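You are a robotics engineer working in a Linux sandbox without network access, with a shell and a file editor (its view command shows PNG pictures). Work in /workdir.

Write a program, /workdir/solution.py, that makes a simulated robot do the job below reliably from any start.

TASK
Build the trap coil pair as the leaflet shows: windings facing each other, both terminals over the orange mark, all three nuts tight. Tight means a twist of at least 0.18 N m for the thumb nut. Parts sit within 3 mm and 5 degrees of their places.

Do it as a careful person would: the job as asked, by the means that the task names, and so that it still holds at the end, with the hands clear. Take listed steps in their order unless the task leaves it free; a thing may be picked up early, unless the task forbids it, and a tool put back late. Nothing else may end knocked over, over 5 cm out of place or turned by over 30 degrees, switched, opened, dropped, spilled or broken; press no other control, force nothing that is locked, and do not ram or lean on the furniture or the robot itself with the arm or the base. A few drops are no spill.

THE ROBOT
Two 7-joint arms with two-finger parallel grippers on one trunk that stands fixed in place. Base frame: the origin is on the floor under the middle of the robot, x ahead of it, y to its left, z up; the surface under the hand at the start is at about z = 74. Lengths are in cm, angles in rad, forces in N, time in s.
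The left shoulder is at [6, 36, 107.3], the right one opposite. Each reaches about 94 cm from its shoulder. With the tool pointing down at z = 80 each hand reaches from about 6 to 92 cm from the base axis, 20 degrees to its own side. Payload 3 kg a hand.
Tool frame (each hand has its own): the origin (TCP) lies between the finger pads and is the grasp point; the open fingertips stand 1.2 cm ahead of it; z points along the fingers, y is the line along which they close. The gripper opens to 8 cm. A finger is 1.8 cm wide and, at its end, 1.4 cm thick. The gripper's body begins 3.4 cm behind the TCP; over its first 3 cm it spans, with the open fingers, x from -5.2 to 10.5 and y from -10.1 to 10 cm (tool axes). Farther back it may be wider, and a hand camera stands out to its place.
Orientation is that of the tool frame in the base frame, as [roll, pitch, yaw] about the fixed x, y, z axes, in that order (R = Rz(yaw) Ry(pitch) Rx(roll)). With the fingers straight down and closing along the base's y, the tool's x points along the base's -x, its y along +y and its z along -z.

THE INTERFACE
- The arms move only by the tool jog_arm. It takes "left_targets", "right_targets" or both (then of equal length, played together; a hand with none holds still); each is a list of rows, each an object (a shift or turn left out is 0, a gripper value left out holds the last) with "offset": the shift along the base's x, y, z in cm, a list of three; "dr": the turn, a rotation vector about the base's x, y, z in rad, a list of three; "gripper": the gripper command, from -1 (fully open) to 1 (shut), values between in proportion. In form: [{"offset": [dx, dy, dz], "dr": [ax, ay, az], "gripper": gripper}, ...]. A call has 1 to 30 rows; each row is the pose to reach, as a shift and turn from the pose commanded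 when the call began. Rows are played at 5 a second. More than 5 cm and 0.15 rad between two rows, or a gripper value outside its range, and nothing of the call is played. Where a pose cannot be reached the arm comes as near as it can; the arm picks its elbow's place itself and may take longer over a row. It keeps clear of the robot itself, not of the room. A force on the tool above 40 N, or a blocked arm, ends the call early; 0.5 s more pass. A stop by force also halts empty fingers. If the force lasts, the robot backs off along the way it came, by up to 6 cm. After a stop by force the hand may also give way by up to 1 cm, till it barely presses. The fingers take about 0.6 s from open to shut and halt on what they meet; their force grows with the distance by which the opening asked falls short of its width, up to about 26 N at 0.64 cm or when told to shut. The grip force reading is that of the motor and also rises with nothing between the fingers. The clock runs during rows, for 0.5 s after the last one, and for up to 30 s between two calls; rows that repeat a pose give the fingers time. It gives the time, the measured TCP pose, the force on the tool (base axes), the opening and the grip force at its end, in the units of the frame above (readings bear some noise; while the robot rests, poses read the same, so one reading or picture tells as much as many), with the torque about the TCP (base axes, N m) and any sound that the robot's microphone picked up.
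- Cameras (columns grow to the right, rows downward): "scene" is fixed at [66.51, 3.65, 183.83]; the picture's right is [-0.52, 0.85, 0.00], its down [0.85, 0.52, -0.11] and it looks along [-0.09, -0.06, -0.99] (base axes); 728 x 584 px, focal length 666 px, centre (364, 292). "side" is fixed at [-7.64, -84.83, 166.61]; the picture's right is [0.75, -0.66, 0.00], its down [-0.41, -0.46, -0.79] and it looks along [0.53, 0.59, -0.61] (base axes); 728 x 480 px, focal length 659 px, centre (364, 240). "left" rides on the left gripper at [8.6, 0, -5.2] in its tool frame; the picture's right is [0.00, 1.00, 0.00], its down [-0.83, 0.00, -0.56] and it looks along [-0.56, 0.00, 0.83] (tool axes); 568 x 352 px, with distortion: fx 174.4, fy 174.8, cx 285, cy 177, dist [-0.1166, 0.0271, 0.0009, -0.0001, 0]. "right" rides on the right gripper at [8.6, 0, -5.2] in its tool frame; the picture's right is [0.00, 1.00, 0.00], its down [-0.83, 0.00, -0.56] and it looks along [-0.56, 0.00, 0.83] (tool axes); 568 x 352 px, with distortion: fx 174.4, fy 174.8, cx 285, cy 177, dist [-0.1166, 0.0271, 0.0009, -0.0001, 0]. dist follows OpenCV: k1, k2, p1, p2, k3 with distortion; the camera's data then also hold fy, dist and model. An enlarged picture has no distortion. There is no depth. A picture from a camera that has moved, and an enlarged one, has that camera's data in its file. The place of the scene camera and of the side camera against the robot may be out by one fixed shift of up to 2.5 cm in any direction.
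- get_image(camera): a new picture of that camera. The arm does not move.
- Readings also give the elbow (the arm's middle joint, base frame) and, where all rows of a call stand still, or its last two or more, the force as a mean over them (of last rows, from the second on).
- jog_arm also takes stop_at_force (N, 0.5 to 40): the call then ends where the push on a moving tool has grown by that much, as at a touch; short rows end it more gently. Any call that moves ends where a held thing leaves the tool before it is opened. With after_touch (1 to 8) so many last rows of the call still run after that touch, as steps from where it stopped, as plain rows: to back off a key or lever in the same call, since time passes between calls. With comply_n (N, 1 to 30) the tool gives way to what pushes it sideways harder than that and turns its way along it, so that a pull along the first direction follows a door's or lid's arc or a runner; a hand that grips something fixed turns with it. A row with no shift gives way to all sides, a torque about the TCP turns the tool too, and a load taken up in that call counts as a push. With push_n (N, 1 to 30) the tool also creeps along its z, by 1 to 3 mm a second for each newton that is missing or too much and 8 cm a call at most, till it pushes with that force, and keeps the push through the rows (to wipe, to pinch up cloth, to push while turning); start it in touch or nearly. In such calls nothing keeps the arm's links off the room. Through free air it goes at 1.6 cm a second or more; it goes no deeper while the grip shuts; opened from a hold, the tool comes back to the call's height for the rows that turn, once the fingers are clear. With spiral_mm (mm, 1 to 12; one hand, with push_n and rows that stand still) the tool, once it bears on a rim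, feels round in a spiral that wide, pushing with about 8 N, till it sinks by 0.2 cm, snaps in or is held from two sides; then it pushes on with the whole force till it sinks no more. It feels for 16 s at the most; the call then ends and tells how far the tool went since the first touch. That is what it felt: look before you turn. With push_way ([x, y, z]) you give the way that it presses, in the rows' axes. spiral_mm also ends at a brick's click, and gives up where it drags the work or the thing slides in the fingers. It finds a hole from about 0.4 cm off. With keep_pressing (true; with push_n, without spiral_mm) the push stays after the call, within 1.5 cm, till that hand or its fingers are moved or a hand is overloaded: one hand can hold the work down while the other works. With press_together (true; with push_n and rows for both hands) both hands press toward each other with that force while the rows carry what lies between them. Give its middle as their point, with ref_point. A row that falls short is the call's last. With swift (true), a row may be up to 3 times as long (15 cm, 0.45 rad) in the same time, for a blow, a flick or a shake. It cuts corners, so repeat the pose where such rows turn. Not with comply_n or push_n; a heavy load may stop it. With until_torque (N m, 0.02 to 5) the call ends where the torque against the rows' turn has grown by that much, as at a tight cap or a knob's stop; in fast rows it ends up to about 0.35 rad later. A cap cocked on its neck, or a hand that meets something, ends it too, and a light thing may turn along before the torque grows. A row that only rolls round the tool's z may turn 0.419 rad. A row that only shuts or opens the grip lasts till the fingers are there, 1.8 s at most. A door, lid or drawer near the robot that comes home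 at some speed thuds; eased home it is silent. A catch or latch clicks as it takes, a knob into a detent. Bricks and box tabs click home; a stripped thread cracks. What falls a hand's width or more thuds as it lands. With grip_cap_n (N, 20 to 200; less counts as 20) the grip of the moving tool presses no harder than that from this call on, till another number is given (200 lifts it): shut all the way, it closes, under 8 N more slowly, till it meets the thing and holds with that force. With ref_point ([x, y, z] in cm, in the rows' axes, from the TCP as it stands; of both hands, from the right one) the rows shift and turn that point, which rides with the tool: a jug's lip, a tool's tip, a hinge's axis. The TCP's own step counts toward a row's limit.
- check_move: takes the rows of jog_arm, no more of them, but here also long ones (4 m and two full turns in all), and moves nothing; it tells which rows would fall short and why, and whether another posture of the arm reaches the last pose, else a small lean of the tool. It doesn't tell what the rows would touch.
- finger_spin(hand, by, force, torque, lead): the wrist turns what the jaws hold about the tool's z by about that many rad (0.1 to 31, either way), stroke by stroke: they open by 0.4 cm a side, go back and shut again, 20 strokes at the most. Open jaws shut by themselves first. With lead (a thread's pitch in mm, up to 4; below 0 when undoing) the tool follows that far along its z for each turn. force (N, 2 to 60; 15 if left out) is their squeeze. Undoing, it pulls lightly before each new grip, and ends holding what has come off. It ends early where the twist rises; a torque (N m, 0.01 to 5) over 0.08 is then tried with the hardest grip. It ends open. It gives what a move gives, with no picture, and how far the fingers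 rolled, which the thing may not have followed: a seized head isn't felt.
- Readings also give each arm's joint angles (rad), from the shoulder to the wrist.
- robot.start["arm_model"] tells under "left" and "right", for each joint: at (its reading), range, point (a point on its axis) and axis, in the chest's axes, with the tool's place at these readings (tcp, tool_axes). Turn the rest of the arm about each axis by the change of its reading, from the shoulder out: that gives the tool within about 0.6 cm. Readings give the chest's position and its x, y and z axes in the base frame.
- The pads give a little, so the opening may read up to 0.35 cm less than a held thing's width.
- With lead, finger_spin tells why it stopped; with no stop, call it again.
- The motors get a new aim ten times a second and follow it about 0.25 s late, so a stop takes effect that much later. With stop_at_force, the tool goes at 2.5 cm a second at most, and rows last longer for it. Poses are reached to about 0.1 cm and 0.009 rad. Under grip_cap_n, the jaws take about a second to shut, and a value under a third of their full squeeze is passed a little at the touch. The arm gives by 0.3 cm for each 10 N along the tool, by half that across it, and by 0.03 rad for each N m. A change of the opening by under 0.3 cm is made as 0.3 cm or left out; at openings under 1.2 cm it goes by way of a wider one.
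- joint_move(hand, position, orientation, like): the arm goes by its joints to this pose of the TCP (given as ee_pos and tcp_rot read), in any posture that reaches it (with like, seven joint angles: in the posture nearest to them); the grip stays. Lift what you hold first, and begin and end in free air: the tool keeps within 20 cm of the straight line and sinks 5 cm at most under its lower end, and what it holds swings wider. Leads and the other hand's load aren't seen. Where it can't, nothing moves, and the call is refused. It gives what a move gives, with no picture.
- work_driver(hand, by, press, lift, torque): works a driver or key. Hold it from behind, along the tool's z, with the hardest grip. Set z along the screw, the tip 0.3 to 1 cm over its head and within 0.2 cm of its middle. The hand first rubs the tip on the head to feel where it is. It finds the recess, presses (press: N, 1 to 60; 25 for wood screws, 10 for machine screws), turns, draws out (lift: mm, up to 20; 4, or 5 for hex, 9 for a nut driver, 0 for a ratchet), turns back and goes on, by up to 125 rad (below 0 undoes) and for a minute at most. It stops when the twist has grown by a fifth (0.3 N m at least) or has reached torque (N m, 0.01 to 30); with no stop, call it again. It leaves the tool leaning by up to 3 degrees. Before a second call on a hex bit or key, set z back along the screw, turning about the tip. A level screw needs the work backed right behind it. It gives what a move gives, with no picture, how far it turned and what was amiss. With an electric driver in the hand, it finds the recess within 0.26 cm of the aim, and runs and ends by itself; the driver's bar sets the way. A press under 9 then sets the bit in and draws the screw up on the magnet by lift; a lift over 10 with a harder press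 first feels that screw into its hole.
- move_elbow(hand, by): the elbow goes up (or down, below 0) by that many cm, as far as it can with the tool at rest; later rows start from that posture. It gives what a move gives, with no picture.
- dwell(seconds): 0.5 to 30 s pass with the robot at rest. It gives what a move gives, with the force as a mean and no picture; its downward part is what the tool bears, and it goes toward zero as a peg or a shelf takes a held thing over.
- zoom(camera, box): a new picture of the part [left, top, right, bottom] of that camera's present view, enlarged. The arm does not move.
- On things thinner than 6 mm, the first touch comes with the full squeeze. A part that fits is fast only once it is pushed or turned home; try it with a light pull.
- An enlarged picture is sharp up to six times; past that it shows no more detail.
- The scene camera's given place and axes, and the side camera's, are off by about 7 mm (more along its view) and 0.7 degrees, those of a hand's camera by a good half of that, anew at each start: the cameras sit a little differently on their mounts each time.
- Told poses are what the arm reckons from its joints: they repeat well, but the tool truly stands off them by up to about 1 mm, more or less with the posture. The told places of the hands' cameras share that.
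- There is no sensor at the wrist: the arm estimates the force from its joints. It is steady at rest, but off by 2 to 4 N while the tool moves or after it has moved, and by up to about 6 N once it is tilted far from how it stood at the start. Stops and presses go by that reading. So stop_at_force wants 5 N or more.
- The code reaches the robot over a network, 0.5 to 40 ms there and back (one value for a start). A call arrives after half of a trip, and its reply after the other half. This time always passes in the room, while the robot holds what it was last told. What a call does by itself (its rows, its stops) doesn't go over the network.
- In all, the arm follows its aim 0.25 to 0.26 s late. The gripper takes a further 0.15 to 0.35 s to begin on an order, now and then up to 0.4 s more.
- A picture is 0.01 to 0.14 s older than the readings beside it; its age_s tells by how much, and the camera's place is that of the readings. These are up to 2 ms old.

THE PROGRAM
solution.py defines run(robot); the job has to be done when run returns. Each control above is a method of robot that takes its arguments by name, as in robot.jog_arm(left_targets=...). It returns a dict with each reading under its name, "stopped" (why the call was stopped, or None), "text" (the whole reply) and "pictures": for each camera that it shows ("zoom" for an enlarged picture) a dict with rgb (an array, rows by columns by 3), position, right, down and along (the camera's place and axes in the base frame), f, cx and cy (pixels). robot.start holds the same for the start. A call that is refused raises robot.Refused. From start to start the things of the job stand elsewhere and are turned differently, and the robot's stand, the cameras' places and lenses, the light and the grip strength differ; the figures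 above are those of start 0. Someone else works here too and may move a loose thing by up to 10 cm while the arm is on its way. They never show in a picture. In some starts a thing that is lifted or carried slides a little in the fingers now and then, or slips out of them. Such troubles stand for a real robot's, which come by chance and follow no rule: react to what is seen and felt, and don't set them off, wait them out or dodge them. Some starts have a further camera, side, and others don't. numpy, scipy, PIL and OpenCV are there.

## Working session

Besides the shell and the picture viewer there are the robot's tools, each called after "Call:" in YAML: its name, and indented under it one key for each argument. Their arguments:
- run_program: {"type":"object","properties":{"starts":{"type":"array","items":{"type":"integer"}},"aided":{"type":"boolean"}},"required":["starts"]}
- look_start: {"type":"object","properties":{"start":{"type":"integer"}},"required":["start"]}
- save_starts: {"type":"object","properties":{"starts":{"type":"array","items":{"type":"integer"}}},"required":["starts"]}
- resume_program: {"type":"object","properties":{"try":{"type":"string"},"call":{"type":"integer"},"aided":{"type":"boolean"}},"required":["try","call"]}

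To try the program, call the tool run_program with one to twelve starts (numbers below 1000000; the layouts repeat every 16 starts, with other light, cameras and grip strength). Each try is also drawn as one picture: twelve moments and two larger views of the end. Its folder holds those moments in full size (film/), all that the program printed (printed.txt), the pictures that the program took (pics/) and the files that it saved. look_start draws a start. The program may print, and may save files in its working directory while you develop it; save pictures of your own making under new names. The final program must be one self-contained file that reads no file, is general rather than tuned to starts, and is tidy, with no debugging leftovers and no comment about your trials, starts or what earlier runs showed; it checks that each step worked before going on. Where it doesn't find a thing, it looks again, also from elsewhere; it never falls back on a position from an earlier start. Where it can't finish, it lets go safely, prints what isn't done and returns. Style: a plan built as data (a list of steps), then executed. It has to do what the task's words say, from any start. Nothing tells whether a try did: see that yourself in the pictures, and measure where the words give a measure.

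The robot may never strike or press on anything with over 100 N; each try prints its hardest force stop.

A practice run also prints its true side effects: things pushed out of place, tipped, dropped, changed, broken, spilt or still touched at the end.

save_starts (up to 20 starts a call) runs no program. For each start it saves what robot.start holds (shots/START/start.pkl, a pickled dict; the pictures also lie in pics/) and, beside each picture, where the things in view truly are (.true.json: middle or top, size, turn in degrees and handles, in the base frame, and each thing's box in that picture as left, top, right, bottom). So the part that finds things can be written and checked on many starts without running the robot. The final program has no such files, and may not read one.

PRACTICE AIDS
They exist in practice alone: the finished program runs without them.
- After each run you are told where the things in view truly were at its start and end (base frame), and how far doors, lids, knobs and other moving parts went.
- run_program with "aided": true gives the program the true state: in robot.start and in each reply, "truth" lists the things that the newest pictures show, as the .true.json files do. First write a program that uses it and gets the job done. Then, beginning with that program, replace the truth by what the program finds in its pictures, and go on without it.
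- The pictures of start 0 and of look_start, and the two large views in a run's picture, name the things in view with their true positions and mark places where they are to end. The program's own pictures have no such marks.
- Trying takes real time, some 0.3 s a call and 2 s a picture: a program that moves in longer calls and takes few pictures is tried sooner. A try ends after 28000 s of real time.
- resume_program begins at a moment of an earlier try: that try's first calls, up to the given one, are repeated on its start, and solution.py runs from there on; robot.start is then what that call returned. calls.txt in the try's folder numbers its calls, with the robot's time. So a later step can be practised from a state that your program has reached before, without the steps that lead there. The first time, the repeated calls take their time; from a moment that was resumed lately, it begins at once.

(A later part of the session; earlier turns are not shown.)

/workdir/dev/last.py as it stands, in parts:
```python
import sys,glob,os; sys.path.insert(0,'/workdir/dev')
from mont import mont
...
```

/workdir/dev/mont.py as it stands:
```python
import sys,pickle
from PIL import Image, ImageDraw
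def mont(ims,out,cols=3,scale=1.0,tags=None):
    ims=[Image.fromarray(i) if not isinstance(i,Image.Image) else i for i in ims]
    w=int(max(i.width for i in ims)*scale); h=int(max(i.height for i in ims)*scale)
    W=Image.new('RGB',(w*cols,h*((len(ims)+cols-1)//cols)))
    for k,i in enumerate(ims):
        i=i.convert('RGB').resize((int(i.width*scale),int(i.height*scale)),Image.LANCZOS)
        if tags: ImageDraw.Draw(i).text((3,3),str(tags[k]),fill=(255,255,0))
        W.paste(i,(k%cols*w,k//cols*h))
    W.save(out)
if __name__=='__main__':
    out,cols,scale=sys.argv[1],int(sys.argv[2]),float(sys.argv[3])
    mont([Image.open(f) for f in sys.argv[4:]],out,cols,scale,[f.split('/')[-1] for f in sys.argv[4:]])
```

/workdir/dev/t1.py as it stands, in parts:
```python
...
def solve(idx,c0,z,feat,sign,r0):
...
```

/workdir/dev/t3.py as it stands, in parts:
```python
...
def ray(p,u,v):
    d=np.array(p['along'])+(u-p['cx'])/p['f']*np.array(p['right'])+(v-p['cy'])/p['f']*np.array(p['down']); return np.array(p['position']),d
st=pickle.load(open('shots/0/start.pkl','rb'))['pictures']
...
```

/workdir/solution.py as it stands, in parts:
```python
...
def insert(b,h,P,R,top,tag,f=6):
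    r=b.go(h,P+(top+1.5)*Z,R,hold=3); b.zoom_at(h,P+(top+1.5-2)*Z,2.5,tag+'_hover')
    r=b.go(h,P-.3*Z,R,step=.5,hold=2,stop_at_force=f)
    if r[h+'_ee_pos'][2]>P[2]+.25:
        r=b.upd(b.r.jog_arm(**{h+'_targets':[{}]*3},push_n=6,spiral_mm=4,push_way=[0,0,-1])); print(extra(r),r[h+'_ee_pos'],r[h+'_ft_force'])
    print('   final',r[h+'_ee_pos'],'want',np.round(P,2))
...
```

```bash
cd /workdir
mkdir -p parts; cat > parts/00_head.py <<'EOF'
"""Build the trap coil pair: lower coil, cell, three spacers, upper coil, three nuts.

Parts are found by fitting their known shapes to the camera pictures. Lengths are in cm,
angles in rad, forces in N; a pose is a 4 x 4 matrix in the robot's base frame.
"""
import itertools
from collections import namedtuple

import cv2
import numpy as np
from scipy.spatial import ConvexHull
from scipy.spatial.transform import Rotation

TABLE = 74.0
UP = np.array([0.0, 0.0, 1.0])
DEG = np.pi / 180


# ---------------------------------------------------------------- poses

def pose(origin=(0, 0, 0), rotvec=(0, 0, 0)):
    T = np.eye(4)
    T[:3, :3] = Rotation.from_rotvec(rotvec).as_matrix()
    T[:3, 3] = origin
    return T


def shift(x=0.0, y=0.0, z=0.0):
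    return pose((x, y, z))


def turn(x=0.0, y=0.0, z=0.0):
    return pose(rotvec=(x, y, z))


def inv(T):
    return np.linalg.inv(T)


def apply(T, points):
    return np.asarray(points, float) @ T[:3, :3].T + T[:3, 3]


def rotvec(T):
    return Rotation.from_matrix(T[:3, :3]).as_rotvec()


def wrap(angle):
    return (angle + np.pi) % (2 * np.pi) - np.pi


def unit(v):
    return v / np.maximum(np.linalg.norm(v, axis=-1, keepdims=True), 1e-9)


def around(radius, angles):
    return radius * np.stack([np.cos(angles), np.sin(angles)], -1)


def apart(A, B):
    """Level distance between the origins of two poses."""
    return float(np.hypot(*(A[:2, 3] - B[:2, 3])))


def between(a, b):
    """Angle between two directions."""
    return float(np.arccos(np.clip(unit(a) @ unit(b), -1, 1)))


EOF
cat > parts/10_shapes.py <<'EOF'
# ---------------------------------------------------------------- shapes

def rectangle(x0, x1, y0, y1):
    return [(x0, y0), (x1, y0), (x1, y1), (x0, y1)]


def square(half):
    return rectangle(-half, half, -half, half)


def trace(outline, step):
    """Points and tangents along a circle (x, y, radius) or a polygon."""
    if np.ndim(outline) == 1:
        count = max(12, int(2 * np.pi * outline[2] / step))
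        angles = np.arange(count) * 2 * np.pi / count
        return outline[:2] + around(outline[2], angles), around(1, angles + np.pi / 2)
    points, tangents = [], []
    for a, b in zip(outline, np.roll(outline, -1, 0)):
        count = max(1, round(np.linalg.norm(b - a) / step))
        points.append(a + (b - a) * (np.arange(count)[:, None] + 0.5) / count)
        tangents.append(np.tile(unit(b - a), (count, 1)))
    return np.vstack(points), np.vstack(tangents)


def at_height(xy, z):
    return np.column_stack([xy, np.full(len(xy), float(z))])


def circle_span(start, way, circle, radius):
    """Where rays enter and leave an endless upright cylinder."""
    p, d = start[:, :2] - circle[:2], way[:, :2]
    a, b = (d * d).sum(1) + 1e-12, (p * d).sum(1)
    square_root = b * b - a * ((p * p).sum(1) - radius ** 2)
    root = np.where(square_root > 0, np.sqrt(np.abs(square_root)), -np.inf)
    return (-b - root) / a, (-b + root) / a


class Prism:
    """A circle or convex polygon drawn out from z0 to z1, with round holes through it.

    `edges` names those that show in pictures: bottom, top and sides.
    """

    def __init__(self, outline, z0, z1, colour=None, holes=(), edges="bts", step=0.6):
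        self.z0, self.z1, self.colour, self.edges = z0, z1, colour, edges
        self.outline = np.array(outline, float)
        self.holes = [np.array(hole, float) for hole in holes]
        self.round = self.outline.ndim == 1
        self.planes = np.array([[0, 0, 1, -z1], [0, 0, -1, z0]], float)
        if not self.round:
            hull = ConvexHull(self.outline)
            self.outline = self.outline[hull.vertices]
            self.planes = np.vstack([self.planes, np.insert(hull.equations, 2, 0, 1)])
        rims = [trace(line, step / 6) for line in [self.outline] + self.holes]
        self.rim, self.rim_way = (np.vstack(part) for part in zip(*rims))
        wall = np.vstack([trace(line, step)[0] for line in [self.outline] + self.holes])
        face = np.array(list(itertools.product(*(
            np.linspace(a, b, int((b - a) / step) + 4) for a, b in zip(wall.min(0), wall.max(0))))))
        face = face[self.flat_distance(face) < -0.1]
        levels = np.linspace(z0, z1, int((z1 - z0) / step) + 3)
        self.skin = np.vstack([at_height(face, z0), at_height(face, z1)]
                              + [at_height(wall, z) for z in levels[1:-1]])
        self.cloud = np.vstack([self.skin, at_height(wall, z0), at_height(wall, z1)])

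    def flat_distance(self, xy):
        if self.round:
            distance = np.hypot(*(xy - self.outline[:2]).T) - self.outline[2]
        else:
            distance = (xy @ self.planes[2:, :2].T + self.planes[2:, 3]).max(1)
        for hole in self.holes:
            distance = np.maximum(distance, hole[2] - np.hypot(*(xy - hole[:2]).T))
        return distance

    def distance(self, points):
        flat = self.flat_distance(points[:, :2])
        tall = np.maximum(self.z0 - points[:, 2], points[:, 2] - self.z1)
        return np.hypot(np.maximum(flat, 0), np.maximum(tall, 0)) + np.minimum(np.maximum(flat, tall), 0)

    def hides(self, points, eye, grow):
        way = eye - points
        slope = way @ self.planes[:, :3].T + 1e-12
        cut = (grow - points @ self.planes[:, :3].T - self.planes[:, 3]) / slope
        enter, leave = np.where(slope < 0, cut, 0).max(1), np.where(slope > 0, cut, 1).min(1)
        if self.round:
            a, b = circle_span(points, way, self.outline, self.outline[2] + grow)
            enter, leave = np.maximum(enter, a), np.minimum(leave, b)
        hit = leave > enter
        for hole in self.holes:
            a, b = circle_span(points, way, hole, hole[2] - grow)
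            hit &= (a > enter) | (b < leave)
        return hit

    def contour(self, eye):
        """Points and tangents of the edges, with the sides as they stand out for this eye."""
        lines = [(at_height(self.rim, z), at_height(self.rim_way, 0))
                 for z, letter in ((self.z0, "b"), (self.z1, "t")) if letter in self.edges]
        feet = self.outline if len(self.outline) == 4 else []
        if self.round:
            towards = eye[:2] - self.outline[:2]
            spread = np.arccos(min(1, self.outline[2] / max(np.hypot(*towards), 1e-6)))
            feet = self.outline[:2] + around(
                self.outline[2], np.arctan2(towards[1], towards[0]) + np.array([-spread, spread]))
        levels = np.arange(self.z0 + 0.1, self.z1 - 0.05, 0.1)
        if "s" in self.edges:
            lines += [(np.column_stack([np.tile(foot, (len(levels), 1)), levels]),
                       np.tile(UP, (len(levels), 1))) for foot in feet]
        return lines


class Shape:
    """A rigid body made of prisms and other shapes, each given alone or as (piece, pose)."""

    def __init__(self, *pieces):
        self.pieces = []
        for piece in pieces:
            piece, T = piece if isinstance(piece, tuple) else (piece, np.eye(4))
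            inner = piece.pieces if isinstance(piece, Shape) else [(piece, np.eye(4), None)]
            self.pieces += [(prism, T @ L, inv(T @ L)) for prism, L, _ in inner]
        self.cloud = np.vstack([apply(T, prism.cloud) for prism, T, _ in self.pieces])
        self.middle = (self.cloud.min(0) + self.cloud.max(0)) / 2
        self.radius = float(np.linalg.norm(self.cloud - self.middle, axis=1).max())

    def distance(self, points):
        return np.min([prism.distance(apply(back, points)) for prism, _, back in self.pieces], 0)

    def hides(self, points, eye, grow=-0.03):
        return np.any([prism.hides(apply(back, points), apply(back, eye), grow)
                       for prism, _, back in self.pieces], 0)

    def contour(self, eye):
        lines = [(apply(T, points), ways @ T[:3, :3].T) for prism, T, back in self.pieces
                 for points, ways in prism.contour(apply(back, eye))]
        points, ways = (np.vstack(part) for part in zip(*lines))
        seen = ~self.hides(points, eye)
        return points[seen], ways[seen]

    def skin(self, eye):
        """The visible surface, as {colour: points}."""
        patches = {}
        for prism, T, _ in self.pieces:
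            if prism.colour:
                patches.setdefault(prism.colour, []).append(apply(T, prism.skin))
        patches = {colour: np.vstack(points) for colour, points in patches.items()}
        return {colour: points[~self.hides(points, eye)] for colour, points in patches.items()}


# Base and coil have their origin under the middle of the stud circle, with mark and terminal at -y.
STUD_ANGLES = np.array([90, 210, 330]) * DEG
STUDS = around(6.2, STUD_ANGLES)
PLATE_TOP, POCKET_FLOOR, STUD_TOP = 1.5, 0.9, 10.3
FLANGE, COIL_HEIGHT, BORE, WINDING = 0.5, 1.8, 2.5, 4.9
SPACER_HEIGHT, CELL_HEIGHT, NUT_HEIGHT = 6.2, 5.6, 1.4
STACK_TOP = PLATE_TOP + 2 * FLANGE + SPACER_HEIGHT
STAND_TOP, PEGS = 0.8, (-4.8, 0.0, 4.8)

STUD = Shape(Prism((0, 0, 0.3), PLATE_TOP, STUD_TOP - 0.25, "brass", edges="s", step=0.4),
             Prism((0, 0, 0.17), STUD_TOP - 0.25, STUD_TOP, edges="t", step=0.3))
BASE = Shape(
    Prism([(x, y) for x, ys in ((7.3, (-7, 8)), (8, (-6.3, 7.3))) for x in (x, -x) for y in ys],
          0, PLATE_TOP, "pale", step=1.0),
    Prism(square(1.65), PLATE_TOP, PLATE_TOP, edges="t"),
    Prism(rectangle(-2, 2, -7, -6.4), PLATE_TOP, PLATE_TOP + 0.01, "red", edges="t"),
    *((STUD, shift(*stud)) for stud in STUDS))
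COIL_OUTLINE = np.vstack([stud + around(1.0, angle + np.arange(-2, 3) * 30 * DEG)
                          for stud, angle in zip(STUDS, STUD_ANGLES)]
                         + [around(5.2, np.arange(24) * 15 * DEG), [(-1.2, -6.2), (1.2, -6.2)]])
COIL = Shape(
    Prism(COIL_OUTLINE, 0, FLANGE, "lime", [(0, 0, BORE)] + [(*stud, 0.34) for stud in STUDS]),
    Prism((0, 0, WINDING), FLANGE, COIL_HEIGHT, "red", [(0, 0, 2.8)]),
    Prism((0, 0, 2.8), FLANGE, COIL_HEIGHT, None, [(0, 0, BORE)], edges="t"),
    Prism(rectangle(-1, 1, -6.1, -5.2), FLANGE, 1.5, "red"),
    Prism(rectangle(-1, 1, -6.1, -5.2), -0.01, 0, "red", edges="b"))
CELL = Shape(Prism(square(1.5), 0, 1.0, "pale"), Prism(square(1.2), 1.0, CELL_HEIGHT, "glass"))
SPACER = Shape(Prism((0, 0, 0.78), 0, SPACER_HEIGHT, "pale", [(0, 0, 0.35)], step=0.4))
NUT = Shape(Prism((0, 0, 0.65), 0, 0.5, None, step=0.4),
            Prism((0, 0, 1.27), 0.5, NUT_HEIGHT, "brass", [(0, 0, 0.3)], step=0.4))
STAND = Shape(Prism(rectangle(-6.8, 6.8, -1.8, 1.8), 0, STAND_TOP, "dark"),
              *(Prism((x, 0, 0.25), STAND_TOP, 2.2, edges="") for x in PEGS))
# The leaflet has its origin at the middle of its lower edge and leans back along +x.
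LEAFLET = Shape((Prism(rectangle(0, 32.5, -21, 21), -0.3, 0, "pale", edges="t", step=1.5),
                 pose((0, 0, 0.2), (0, -54 * DEG, 0))))


def slab(x, y, z):
    return Prism(rectangle(*x, *y), *z, edges="", step=2.0)


def fingers(opening):
    """Both fingers in the tool frame, each drawn in the y-z plane."""
    half = opening / 2
    pad = [(half, 1.2), (half + 1.35, 1.2), (half + 1.35, -0.6), (half, -0.6)]
    shank = [(half + 0.8, -0.6), (half + 1.4, -0.6), (half + 2.5, -2.3),
             (half + 2.5, -3.5), (half + 1.0, -3.5), (half + 1.0, -2.2)]
    across = pose(rotvec=unit(np.ones(3)) * 120 * DEG)
    return Shape(*((Prism(outline, -width, width, edges="", step=0.9), turn(z=side) @ across)
                   for outline, width in ((pad, 0.9), (shank, 1.05)) for side in (0, np.pi)))


PALM = Shape(slab((-1.7, 1.7), (-10.1, 10.1), (-5.0, -3.4)),
             Prism([(x, y) for w, h in ((2.0, 10.1), (2.7, 2.5)) for x in (w, -w) for y in (h, -h)],
                   -7.6, -4.4, edges="", step=2.0),
             Prism([(x, y) for w, h in ((2.2, 10.4), (3.2, 3.0)) for x in (w, -w) for y in (h, -h)],
                   -12.6, -7.6, edges="", step=2.0))
HAND = Shape(PALM,
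             slab((-5.3, -2.6), (-1.7, 1.7), (-8.7, -4.6)),
             (slab((-1.5, 1.5), (-1.6, 1.6), (-1.4, 1.4)), pose((9.5, 0, -6.8), (0, -34 * DEG, 0))),
             (slab((-3.8, 3.8), (-0.7, 0.7), (-0.7, 0.7)), pose((5.8, 0, -8.5), (0, -23 * DEG, 0))),
             Prism((0, 0, 9.5), -16.0, -11.5, edges="", step=3.0),
             Prism((0, 0, 5.5), -29.5, -16.0, edges="", step=3.0))


EOF
cat > parts/20_vision.py <<'EOF'
# ---------------------------------------------------------------- fitting shapes to pictures

def chroma(rgb):
    """log(R/G), log(B/G) and log G."""
    light = np.log(cv2.GaussianBlur(rgb.astype(np.float32), (0, 0), 0.7) + 6)
    return np.dstack([light[..., 0] - light[..., 1], light[..., 2] - light[..., 1], light[..., 1]])


def mat_colour(rgb):
    """The chroma of the green bench mat, which serves as a camera's white balance."""
    values = chroma(rgb)[::2, ::2].reshape(-1, 3)
    values = values[(values[:, 0] < -0.04) & (values[:, 1] < -0.08) & (values[:, 2] > 3.6)]
    mat = np.median(values, 0)
    for _ in range(4):
        mat = np.median(values[np.hypot(*(values[:, :2] - mat[:2]).T) < 0.08], 0)
    return mat


def gradients(light):
    smooth = cv2.GaussianBlur(light, (0, 0), 0.7)
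    return (cv2.Sobel(smooth, cv2.CV_32F, 1, 0, scale=0.125),
            cv2.Sobel(smooth, cv2.CV_32F, 0, 1, scale=0.125))


def sample(image, uv):
    uv = np.asarray(uv, np.float32)
    grid = uv if uv.ndim == 3 else uv[:, None]
    values = cv2.remap(image, grid[..., 0], grid[..., 1], cv2.INTER_LINEAR)
    return values if uv.ndim == 3 else values[:, 0]


Fit = namedtuple("Fit", "pose edges colour seen")
NO_FIT = Fit(None, 0.0, 0.0, 0)


def merit(fit):
    return fit.edges * (0.4 + 0.6 * fit.colour)


class View:
    """One picture without distortion, with its camera's pose and what blocks its sight."""

    def __init__(self, picture, mount, mat, blockers=()):
        self.rgb, self.f, self.mat, self.blockers = picture["rgb"], picture["f"], mat, list(blockers)
        self.centre = np.array([picture["cx"], picture["cy"]]) - 0.5
        self.size = np.array(self.rgb.shape[1::-1])
        axes = np.column_stack([picture["right"], picture["down"], picture["along"]])
        self.told = pose(picture["position"], Rotation.from_matrix(axes).as_rotvec())
        self.camera = self.told @ mount
        self.light = np.log(self.rgb.astype(np.float32) + 25)
        self.gx, self.gy = gradients(self.light)
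        self.noise = max(0.004, float(np.percentile(np.sqrt((self.gx ** 2 + self.gy ** 2).sum(2)), 35)))
        self.colours, self.way_maps = self.classify(), {}

    def classify(self):
        red, blue, bright = np.moveaxis(chroma(self.rgb) - self.mat - (0.21, 0.11, 0), 2, 0)
        hue, depth = np.degrees(np.arctan2(-blue, red)) % 360, np.hypot(red, blue)
        lilac = (hue > 235) & (depth < 0.4)
        masks = dict(red=(hue > 15) & (hue < 59) & (depth > 0.27),
                     brass=(hue > 58) & (hue < 92) & (depth > 0.38),
                     lime=(hue > 105) & (hue < 145) & (depth > 0.33),
                     mat=(hue > 132) & (hue < 180) & (depth > 0.15) & (depth < 0.34),
                     pale=((depth < 0.15) | (hue < 100) & (depth < 0.25)) & (bright > -0.5),
                     glass=((depth < 0.17) | lilac) & (bright > -0.6),
                     dark=((depth < 0.2) | lilac) & (bright < -0.4))
        return {name: mask.astype(np.float32) for name, mask in masks.items()}

    @property
    def eye(self):
        return self.camera[:3, 3]

    def project(self, points):
        local = (points - self.eye) @ self.camera[:3, :3]
        return self.f * local[..., :2] / np.maximum(local[..., 2:], 1e-3) + self.centre

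    def pixels_per_cm(self, point):
        return self.f / max(1.0, (point - self.eye) @ self.camera[:3, 2])

    def shows(self, points, others=()):
        """Which points lie in the picture, hidden neither by the hand nor by `others`."""
        uv = self.project(points)
        seen = ((uv > 3) & (uv < self.size - 4)).all(1)
        for shape, T in self.blockers + list(others):
            back = inv(T)
            seen[seen] = ~shape.hides(apply(back, points[seen]), apply(back, self.eye), 0.06)
        return seen

    def contour(self, shape, T, others, spacing):
        """Visible edge points and tangents in the shape's frame, about `spacing` pixels apart."""
        points, ways = shape.contour(apply(inv(T), self.eye))
        cells = np.column_stack([self.project(apply(T, points)) // spacing, points // 0.45])
        keep = np.unique(cells, axis=0, return_index=True)[1]
        keep = keep[self.shows(apply(T, points[keep]), others)]
        return points[keep], ways[keep]

    def normals(self, points, ways):
        along = unit(self.project(points + 0.01 * ways) - self.project(points))
        return along[..., ::-1] * (1, -1)

    def way_map(self, level):
        """Direction of the edges (as a doubled angle) in the picture shrunk by 1.3 ** level."""
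        if level not in self.way_maps:
            size = tuple(np.round(self.size / 1.3 ** level).astype(int).tolist())
            gx, gy = gradients(cv2.resize(self.light, size, interpolation=cv2.INTER_AREA))
            xx, yy, xy = (gx * gx).sum(2), (gy * gy).sum(2), (gx * gy).sum(2)
            weight = xx + yy + max(0.025, 2 * self.noise / 1.3 ** level) ** 2
            self.way_maps[level] = np.dstack([(xx - yy) / weight, 2 * xy / weight]), size / self.size
        return self.way_maps[level]

    def edge_offsets(self, points, ways, reach):
        """For each edge point: its normal, the pixels along that to the picture's edge, and a weight."""
        normal = self.normals(points, ways)
        steps = np.arange(-np.ceil(2 * reach) - 1, np.ceil(2 * reach) + 2) / 2
        uv = self.project(points)[:, None] + normal[:, None] * steps[:, None]
        gx, gy = sample(self.gx, uv), sample(self.gy, uv)
        nx, ny = normal[:, 0, None, None], normal[:, 1, None, None]
        across = np.linalg.norm(gx * nx + gy * ny, axis=2)
        along = np.linalg.norm(gy * nx - gx * ny, axis=2)
        left, mid, right = across[:, :-2], across[:, 1:-1], across[:, 2:]
        peak = (mid >= left) & (mid > right) & (mid > 2.2 * self.noise) & (along[:, 1:-1] < 0.6 * mid)
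        strength = peak * mid / (mid + 0.04)
        best = np.arange(len(mid)), (strength * np.exp(-(steps[1:-1] / reach) ** 2)).argmax(1)
        bend = np.minimum(left[best] - 2 * mid[best] + right[best], -1e-6)
        offset = steps[1:-1][best[1]] + np.clip(0.25 * (left[best] - right[best]) / bend, -0.3, 0.3)
        return normal, offset, strength[best]

    def slopes(self, points, normal, frame):
        """Pixels that edge points move along their normals per small shift and turn in `frame`."""
        local = (points - self.eye) @ self.camera[:3, :3]
        depth = local[:, 2:]
        pull = np.hstack([normal, -(normal * local[:, :2]).sum(1, keepdims=True) / depth])
        pull = self.f / depth * pull @ self.camera[:3, :3].T
        return np.hstack([pull @ frame[:3, :3], np.cross(points - frame[:3, 3], pull) @ frame[:3, :3]])

    def judge(self, shape, T, others=()):
        """The share of a shape's edges and colours that the picture bears out at this pose."""
        points, ways = self.contour(shape, T, others, 4)
        if len(points) < 12:
            return NO_FIT
        slack = max(1.0, 0.04 * self.pixels_per_cm(apply(T, shape.middle)))
        _, offset, strength = self.edge_offsets(apply(T, points), ways @ T[:3, :3].T, slack + 0.5)
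        shares = []
        for colour, skin in shape.skin(apply(inv(T), self.eye)).items():
            skin = apply(T, skin)
            skin = skin[self.shows(skin, others)]
            if len(skin) > 3:
                shares.append(sample(self.colours[colour], self.project(skin)).mean())
        return Fit(T, float(np.mean((strength > 0) & (np.abs(offset) < slack))),
                   float(np.mean(shares)) if shares else 0.0, len(points))

    def search(self, shape, T, frame, span, others, count):
        """The best poses on a grid within +-span (x, y, z, roll, pitch, yaw in `frame`), and its step."""
        middle = apply(T, shape.middle)
        lever = shape.radius * 0.8 + np.linalg.norm(middle - frame[:3, 3])
        extent = span * np.repeat([1, lever], 3)
        step = max(0.08, 1.2 / self.pixels_per_cm(middle))
        while np.prod(2 * np.round(extent / step) + 1) > 12000:
            step *= 1.1
        way_map, scale = self.way_map(
            max(0, round(np.log(step * self.pixels_per_cm(middle) / 1.2) / np.log(1.3))))
        points, ways = self.contour(shape, T, others, 3 / scale[0])
        if len(points) < 12:
            return [], step
        thin = slice(None, None, len(points) // 200 + 1)
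        local = inv(frame) @ T
        points, ways = apply(local, points[thin]), ways[thin] @ local[:3, :3].T
        axes = [np.linspace(-s, s, 2 * round(e / step) + 1) * (round(e / step) > 0)
                for s, e in zip(span, extent)]
        shifts, turns = (np.array(list(itertools.product(*half))) for half in (axes[:3], axes[3:]))
        scores = []
        for R in frame[:3, :3] @ Rotation.from_rotvec(turns).as_matrix():
            turned = points @ R.T + frame[:3, 3]
            nx, ny = self.normals(turned, ways @ R.T).T
            uv = self.project(turned + (shifts @ frame[:3, :3].T)[:, None])
            found = sample(way_map, (uv + 0.5) * scale - 0.5)
            scores.append((found[..., 0] * (nx * nx - ny * ny) + found[..., 1] * 2 * nx * ny).mean(1))
        scores = np.concatenate(scores)
        moves = np.hstack([np.tile(shifts, (len(turns), 1)), np.repeat(turns, len(shifts), 0)])
        best, top = [], scores.max()
        while len(best) < count and scores.max() > 0.7 * top > 0:
            move = moves[scores.argmax()]
            best.append(frame @ pose(move[:3], move[3:]) @ local)
            scores[np.linalg.norm((moves - move) * np.repeat([1, lever], 3), axis=1) < 2.5 * step] = -1
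        return best, step

    def refine(self, shape, T, frame, span, others, reach):
        """Slide and turn a shape, as far as `span` frees it, until its edges lie on the picture's."""
        free, total = span > 0, np.zeros(6)
        reach = max(2.0, reach * self.pixels_per_cm(apply(T, shape.middle)))
        for k, reach in enumerate(np.geomspace(reach, max(1.5, reach / 3), 7)):
            if k % 4 == 0:
                points, ways = self.contour(shape, T, others, 4)
                if len(points) < 12:
                    break
            world = apply(T, points)
            normal, offset, strength = self.edge_offsets(world, ways @ T[:3, :3].T, reach)
            slopes, move = self.slopes(world, normal, frame)[:, free], np.zeros(6)
            stiffness = 4 / span[free] ** 2
            for _ in range(3):
                weight = strength / (1 + ((offset - slopes @ move[free]) / (0.35 * reach)) ** 2)
                move[free] = np.linalg.solve(slopes.T * weight @ slopes + np.diag(stiffness),
                                             slopes.T * weight @ offset - stiffness * total[free])
            total += move
            T = frame @ pose(move[:3], move[3:]) @ inv(frame) @ T
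        return T

    def fit(self, shape, T, span, frame=None, others=(), count=3):
        """The best fit of a shape near T; `span` is about the shape's own place unless a frame is given."""
        frame = pose(apply(T, shape.middle)) if frame is None else frame
        span = np.array(span, float)
        starts, step = self.search(shape, T, frame, span, others, count)
        fits = [self.judge(shape, self.refine(shape, S, frame, span, others, 1.3 * step), others)
                for S in starts]
        return max(fits, key=merit, default=NO_FIT)


def fit_mount(views, shape, T, mount, mount_spread, table_spread):
    """Adjust a camera's mount so that a shape lying on the bench fits all its views.

    Returns the mount and the shape's pose. `table_spread` is how far that may slide and turn.
    """
    stiffness, total = 1 / np.concatenate([mount_spread, table_spread]) ** 2, np.zeros(9)
    for reach in (4, 3, 2.5, 2, 1.5, 1.5):
        rows, offsets, strengths = [], [], []
        frame = pose(T[:3, 3])
        for view in views:
            view.camera = view.told @ mount
            points, ways = view.contour(shape, T, (), 4)
            world = apply(T, points)
            normal, offset, strength = view.edge_offsets(world, ways @ T[:3, :3].T, reach)
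            rows.append(np.hstack([-view.slopes(world, normal, view.camera),
                                   view.slopes(world, normal, frame)[:, [0, 1, 5]]]))
            offsets.append(offset)
            strengths.append(strength)
        slopes, offset, strength = np.vstack(rows), np.concatenate(offsets), np.concatenate(strengths)
        move = np.zeros(9)
        for _ in range(3):
            weight = 0.1 * strength / (1 + ((offset - slopes @ move) / (0.35 * reach)) ** 2)
            move = np.linalg.solve(slopes.T * weight @ slopes + np.diag(stiffness),
                                   slopes.T * weight @ offset - stiffness * total)
        total += move
        mount = mount @ pose(move[:3], move[3:6])
        T = frame @ pose((*move[6:8], 0), (0, 0, move[8])) @ inv(frame) @ T
    for view in views:
        view.camera = view.told @ mount
    return mount, T


EOF
cat > dev/dv.py <<'EOF'
import sys,glob,pickle,time,json,os; sys.path.insert(0,'/workdir/dev')
for _f in sorted(glob.glob('/workdir/parts/*.py')): exec(compile(open(_f).read(),_f,'exec'),globals())
from mont import mont
np.set_printoptions(precision=3,suppress=True,linewidth=200)
def overlay(view,items,others=(),mag=1,crop=None):
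    im=cv2.resize(view.rgb,None,fx=mag,fy=mag,interpolation=cv2.INTER_CUBIC) if mag!=1 else view.rgb.copy()
    allp=[]
    for shape,T in items:
        if T is None: continue
        p,w=view.contour(shape,T,others,4)
        if not len(p): continue
        W=apply(T,p); slack=max(1,.04*view.pixels_per_cm(apply(T,shape.middle)))
        n,o,s=view.edge_offsets(W,w@T[:3,:3].T,slack+.5); uv=view.project(W); allp.append(uv)
        for q,ok in zip((uv+.5)*mag-.5,(s>0)&(abs(o)<slack)):
            cv2.circle(im,tuple(np.round(q*16).astype(int).tolist()),12,(0,255,255) if ok else (255,0,0),-1,cv2.LINE_AA,4)
    if crop and allp:
        uv=np.vstack(allp)*mag; c=(uv.min(0)+uv.max(0))/2
        im=cv2.getRectSubPix(im,crop,tuple(c.tolist()))
    return im
def desc(T): return None if T is None else (T[:3,3].round(2).tolist(),Rotation.from_matrix(T[:3,:3]).as_euler('xyz',degrees=True).round(1).tolist())
def fdesc(f): return f'{desc(f.pose)} e{f.edges:.2f} c{f.colour:.2f} n{f.seen}'
EOF
cat > dev/t4.py <<'EOF'
exec(open('/workdir/dev/dv.py').read())
S3=pickle.load(open('runs/003_start0/shots.pkl','rb')); S5=pickle.load(open('runs/005_start0/shots.pkl','rb')); S6=pickle.load(open('runs/006_start0/shots.pkl','rb'))
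st=pickle.load(open('shots/0/start.pkl','rb'))
MAT={h:mat_colour(st['pictures'][h]['rgb']) for h in('left','right')}
def tool(s):
    p,R=s['pose'][s['cam']]; T=np.eye(4); T[:3,:3]=R; T[:3,3]=p; return T
def mk(s,mount,op=8): return View(s['pic'],mount,MAT[s['cam']],[(Shape(fingers(op),PALM),tool(s))])
def place(x,y,yaw,z=0): return pose((x,y,74+z),(0,0,yaw*DEG))
UPc=place(52.4,-22.1,85-180)@shift(0,-.5,1.8)@turn(y=np.pi); LOc=place(52.1,23.1,139)@shift(0,-.5); B=place(56.6,-2.9,-101)@shift(0,-.5)
M={}
for h,idx,T in(('right',(0,1,3,4),UPc),('left',(12,13,15,16),LOc)):
    V=[mk(S3[i],np.eye(4)) for i in idx]; ms=[]
    for v in V:
        t=time.time(); f=v.fit(COIL,T,(1,1,1,.03,.03,.05)); print(h,fdesc(f),round(time.time()-t,2))
        ms.append(inv(v.told)@T@inv(f.pose)@v.told)
    m=pose(np.mean([x[:3,3] for x in ms],0),np.mean([rotvec(x) for x in ms],0))
    m,T2=fit_mount(V,COIL,T,m,[.6]*3+[.008]*3,[1,1,.1]); print(m[:3,3],rotvec(m),desc(T2),desc(T),[round(v.judge(COIL,T2).edges,2) for v in V]); M[h]=m
    if h=='right': UPc=T2
    else: LOc=T2
if __name__=='__main__' and len(sys.argv)<2:
    ims=[]
    def show(s,shape,T,span,op=8,mag=1.4,**kw):
        v=mk(s,M[s['cam']],op); t=time.time(); f=v.fit(shape,T,span,**kw); print(s['tag'],fdesc(f),round(time.time()-t,2)); ims.append(overlay(v,[(shape,f.pose)],mag=mag,crop=(620,480)))
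    P=(1,1,0,0,0,.1)
    show(S3[0],COIL,UPc,P,mag=2.4); show(S3[12],COIL,LOc,P,mag=3); show(S3[8],BASE,B,P,mag=2)
    show(S3[9],CELL,place(43.4,.1,53),P,mag=1.6); show(S3[10],NUT,place(65.1,-29.2,0),(1,1,0,0,0,0),mag=2.4); show(S6[6],SPACER,place(67.5,14.8,0,.8),(1,1,0,0,0,0),3,mag=2.6)
    show(S6[1],CELL,place(43.4,.1,53),P,4,mag=2.3); show(S5[4],COIL,tool(S5[4])@inv(tool(S5[1]))@LOc,(.5,.1,.5,.03,.1,.03),2.53,frame=tool(S5[4]),mag=1.8)
    show(S6[21],NUT,tool(S6[21])@turn(x=np.pi)@shift(z=-1.5),(.5,.1,.5,0,.1,0),2.53,frame=tool(S6[21]),mag=2)
    mont(ims,'tmp/a.png',3)
EOF
python3 dev/t4.py
```

```text
right ([51.3, -22.03, 76.52], [179.6, 0.1, 84.7]) e0.82 c0.88 n635 0.15
right ([51.62, -21.47, 76.5], [180.0, 0.9, 84.9]) e0.82 c0.94 n636 0.16
right ([51.88, -22.43, 76.53], [180.0, -0.5, 84.6]) e0.80 c0.81 n614 0.16
right ([52.29, -21.93, 76.49], [-179.1, -0.0, 84.8]) e0.85 c0.89 n613 0.14
[0.014 0.198 0.889] [ 0.01   0.004 -0.003] ([51.8, -21.94, 75.8], [180.0, 0.0, 85.0]) ([51.9, -22.06, 75.8], [180.0, 0.0, 85.0]) [0.8, 0.81, 0.8, 0.85]
left ([52.83, 23.78, 73.99], [-0.5, -0.0, 139.7]) e0.68 c0.82 n868 0.19
left ([52.19, 23.91, 74.04], [-0.7, -0.1, 139.5]) e0.69 c0.81 n877 0.17
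left ([52.67, 23.24, 74.13], [-0.0, -0.9, 139.3]) e0.65 c0.75 n894 0.19
left ([52.14, 23.16, 74.09], [0.1, 0.5, 139.3]) e0.64 c0.70 n874 0.19
[-0.196 -0.293 -0.01 ] [ 0.001 -0.004  0.007] ([52.4, 23.49, 74.0], [0.0, 0.0, 139.0]) ([52.43, 23.48, 74.0], [0.0, 0.0, 139.0]) [0.65, 0.69, 0.64, 0.63]
up0 ([51.79, -21.95, 75.8], [180.0, 0.0, 84.9]) e0.80 c0.88 n637 0.17
low0 ([52.4, 23.49, 74.0], [0.0, 0.0, 138.8]) e0.66 c0.80 n878 0.2
base-60 ([55.93, -2.62, 74.0], [0.0, 0.0, -100.9]) e0.86 c0.82 n678 0.14
cell ([43.31, 0.21, 74.0], [0.0, 0.0, 53.8]) e0.79 c0.38 n379 0.06
nut ([65.12, -28.99, 74.0], [0.0, 0.0, 0.0]) e0.82 c1.00 n216 0.02
spacer ([67.42, 14.81, 74.8], [0.0, 0.0, 0.0]) e0.71 c1.00 n180 0.02
cell ([43.28, 0.1, 74.0], [0.0, 0.0, 52.8]) e0.78 c0.57 n274 0.07
hover ([55.89, -2.87, 86.07], [-1.3, -0.6, -100.6]) e0.57 c0.74 n842 0.15
held ([65.25, -29.06, 88.01], [0.1, -0.1, 179.7]) e0.87 c1.00 n187 0.03
```

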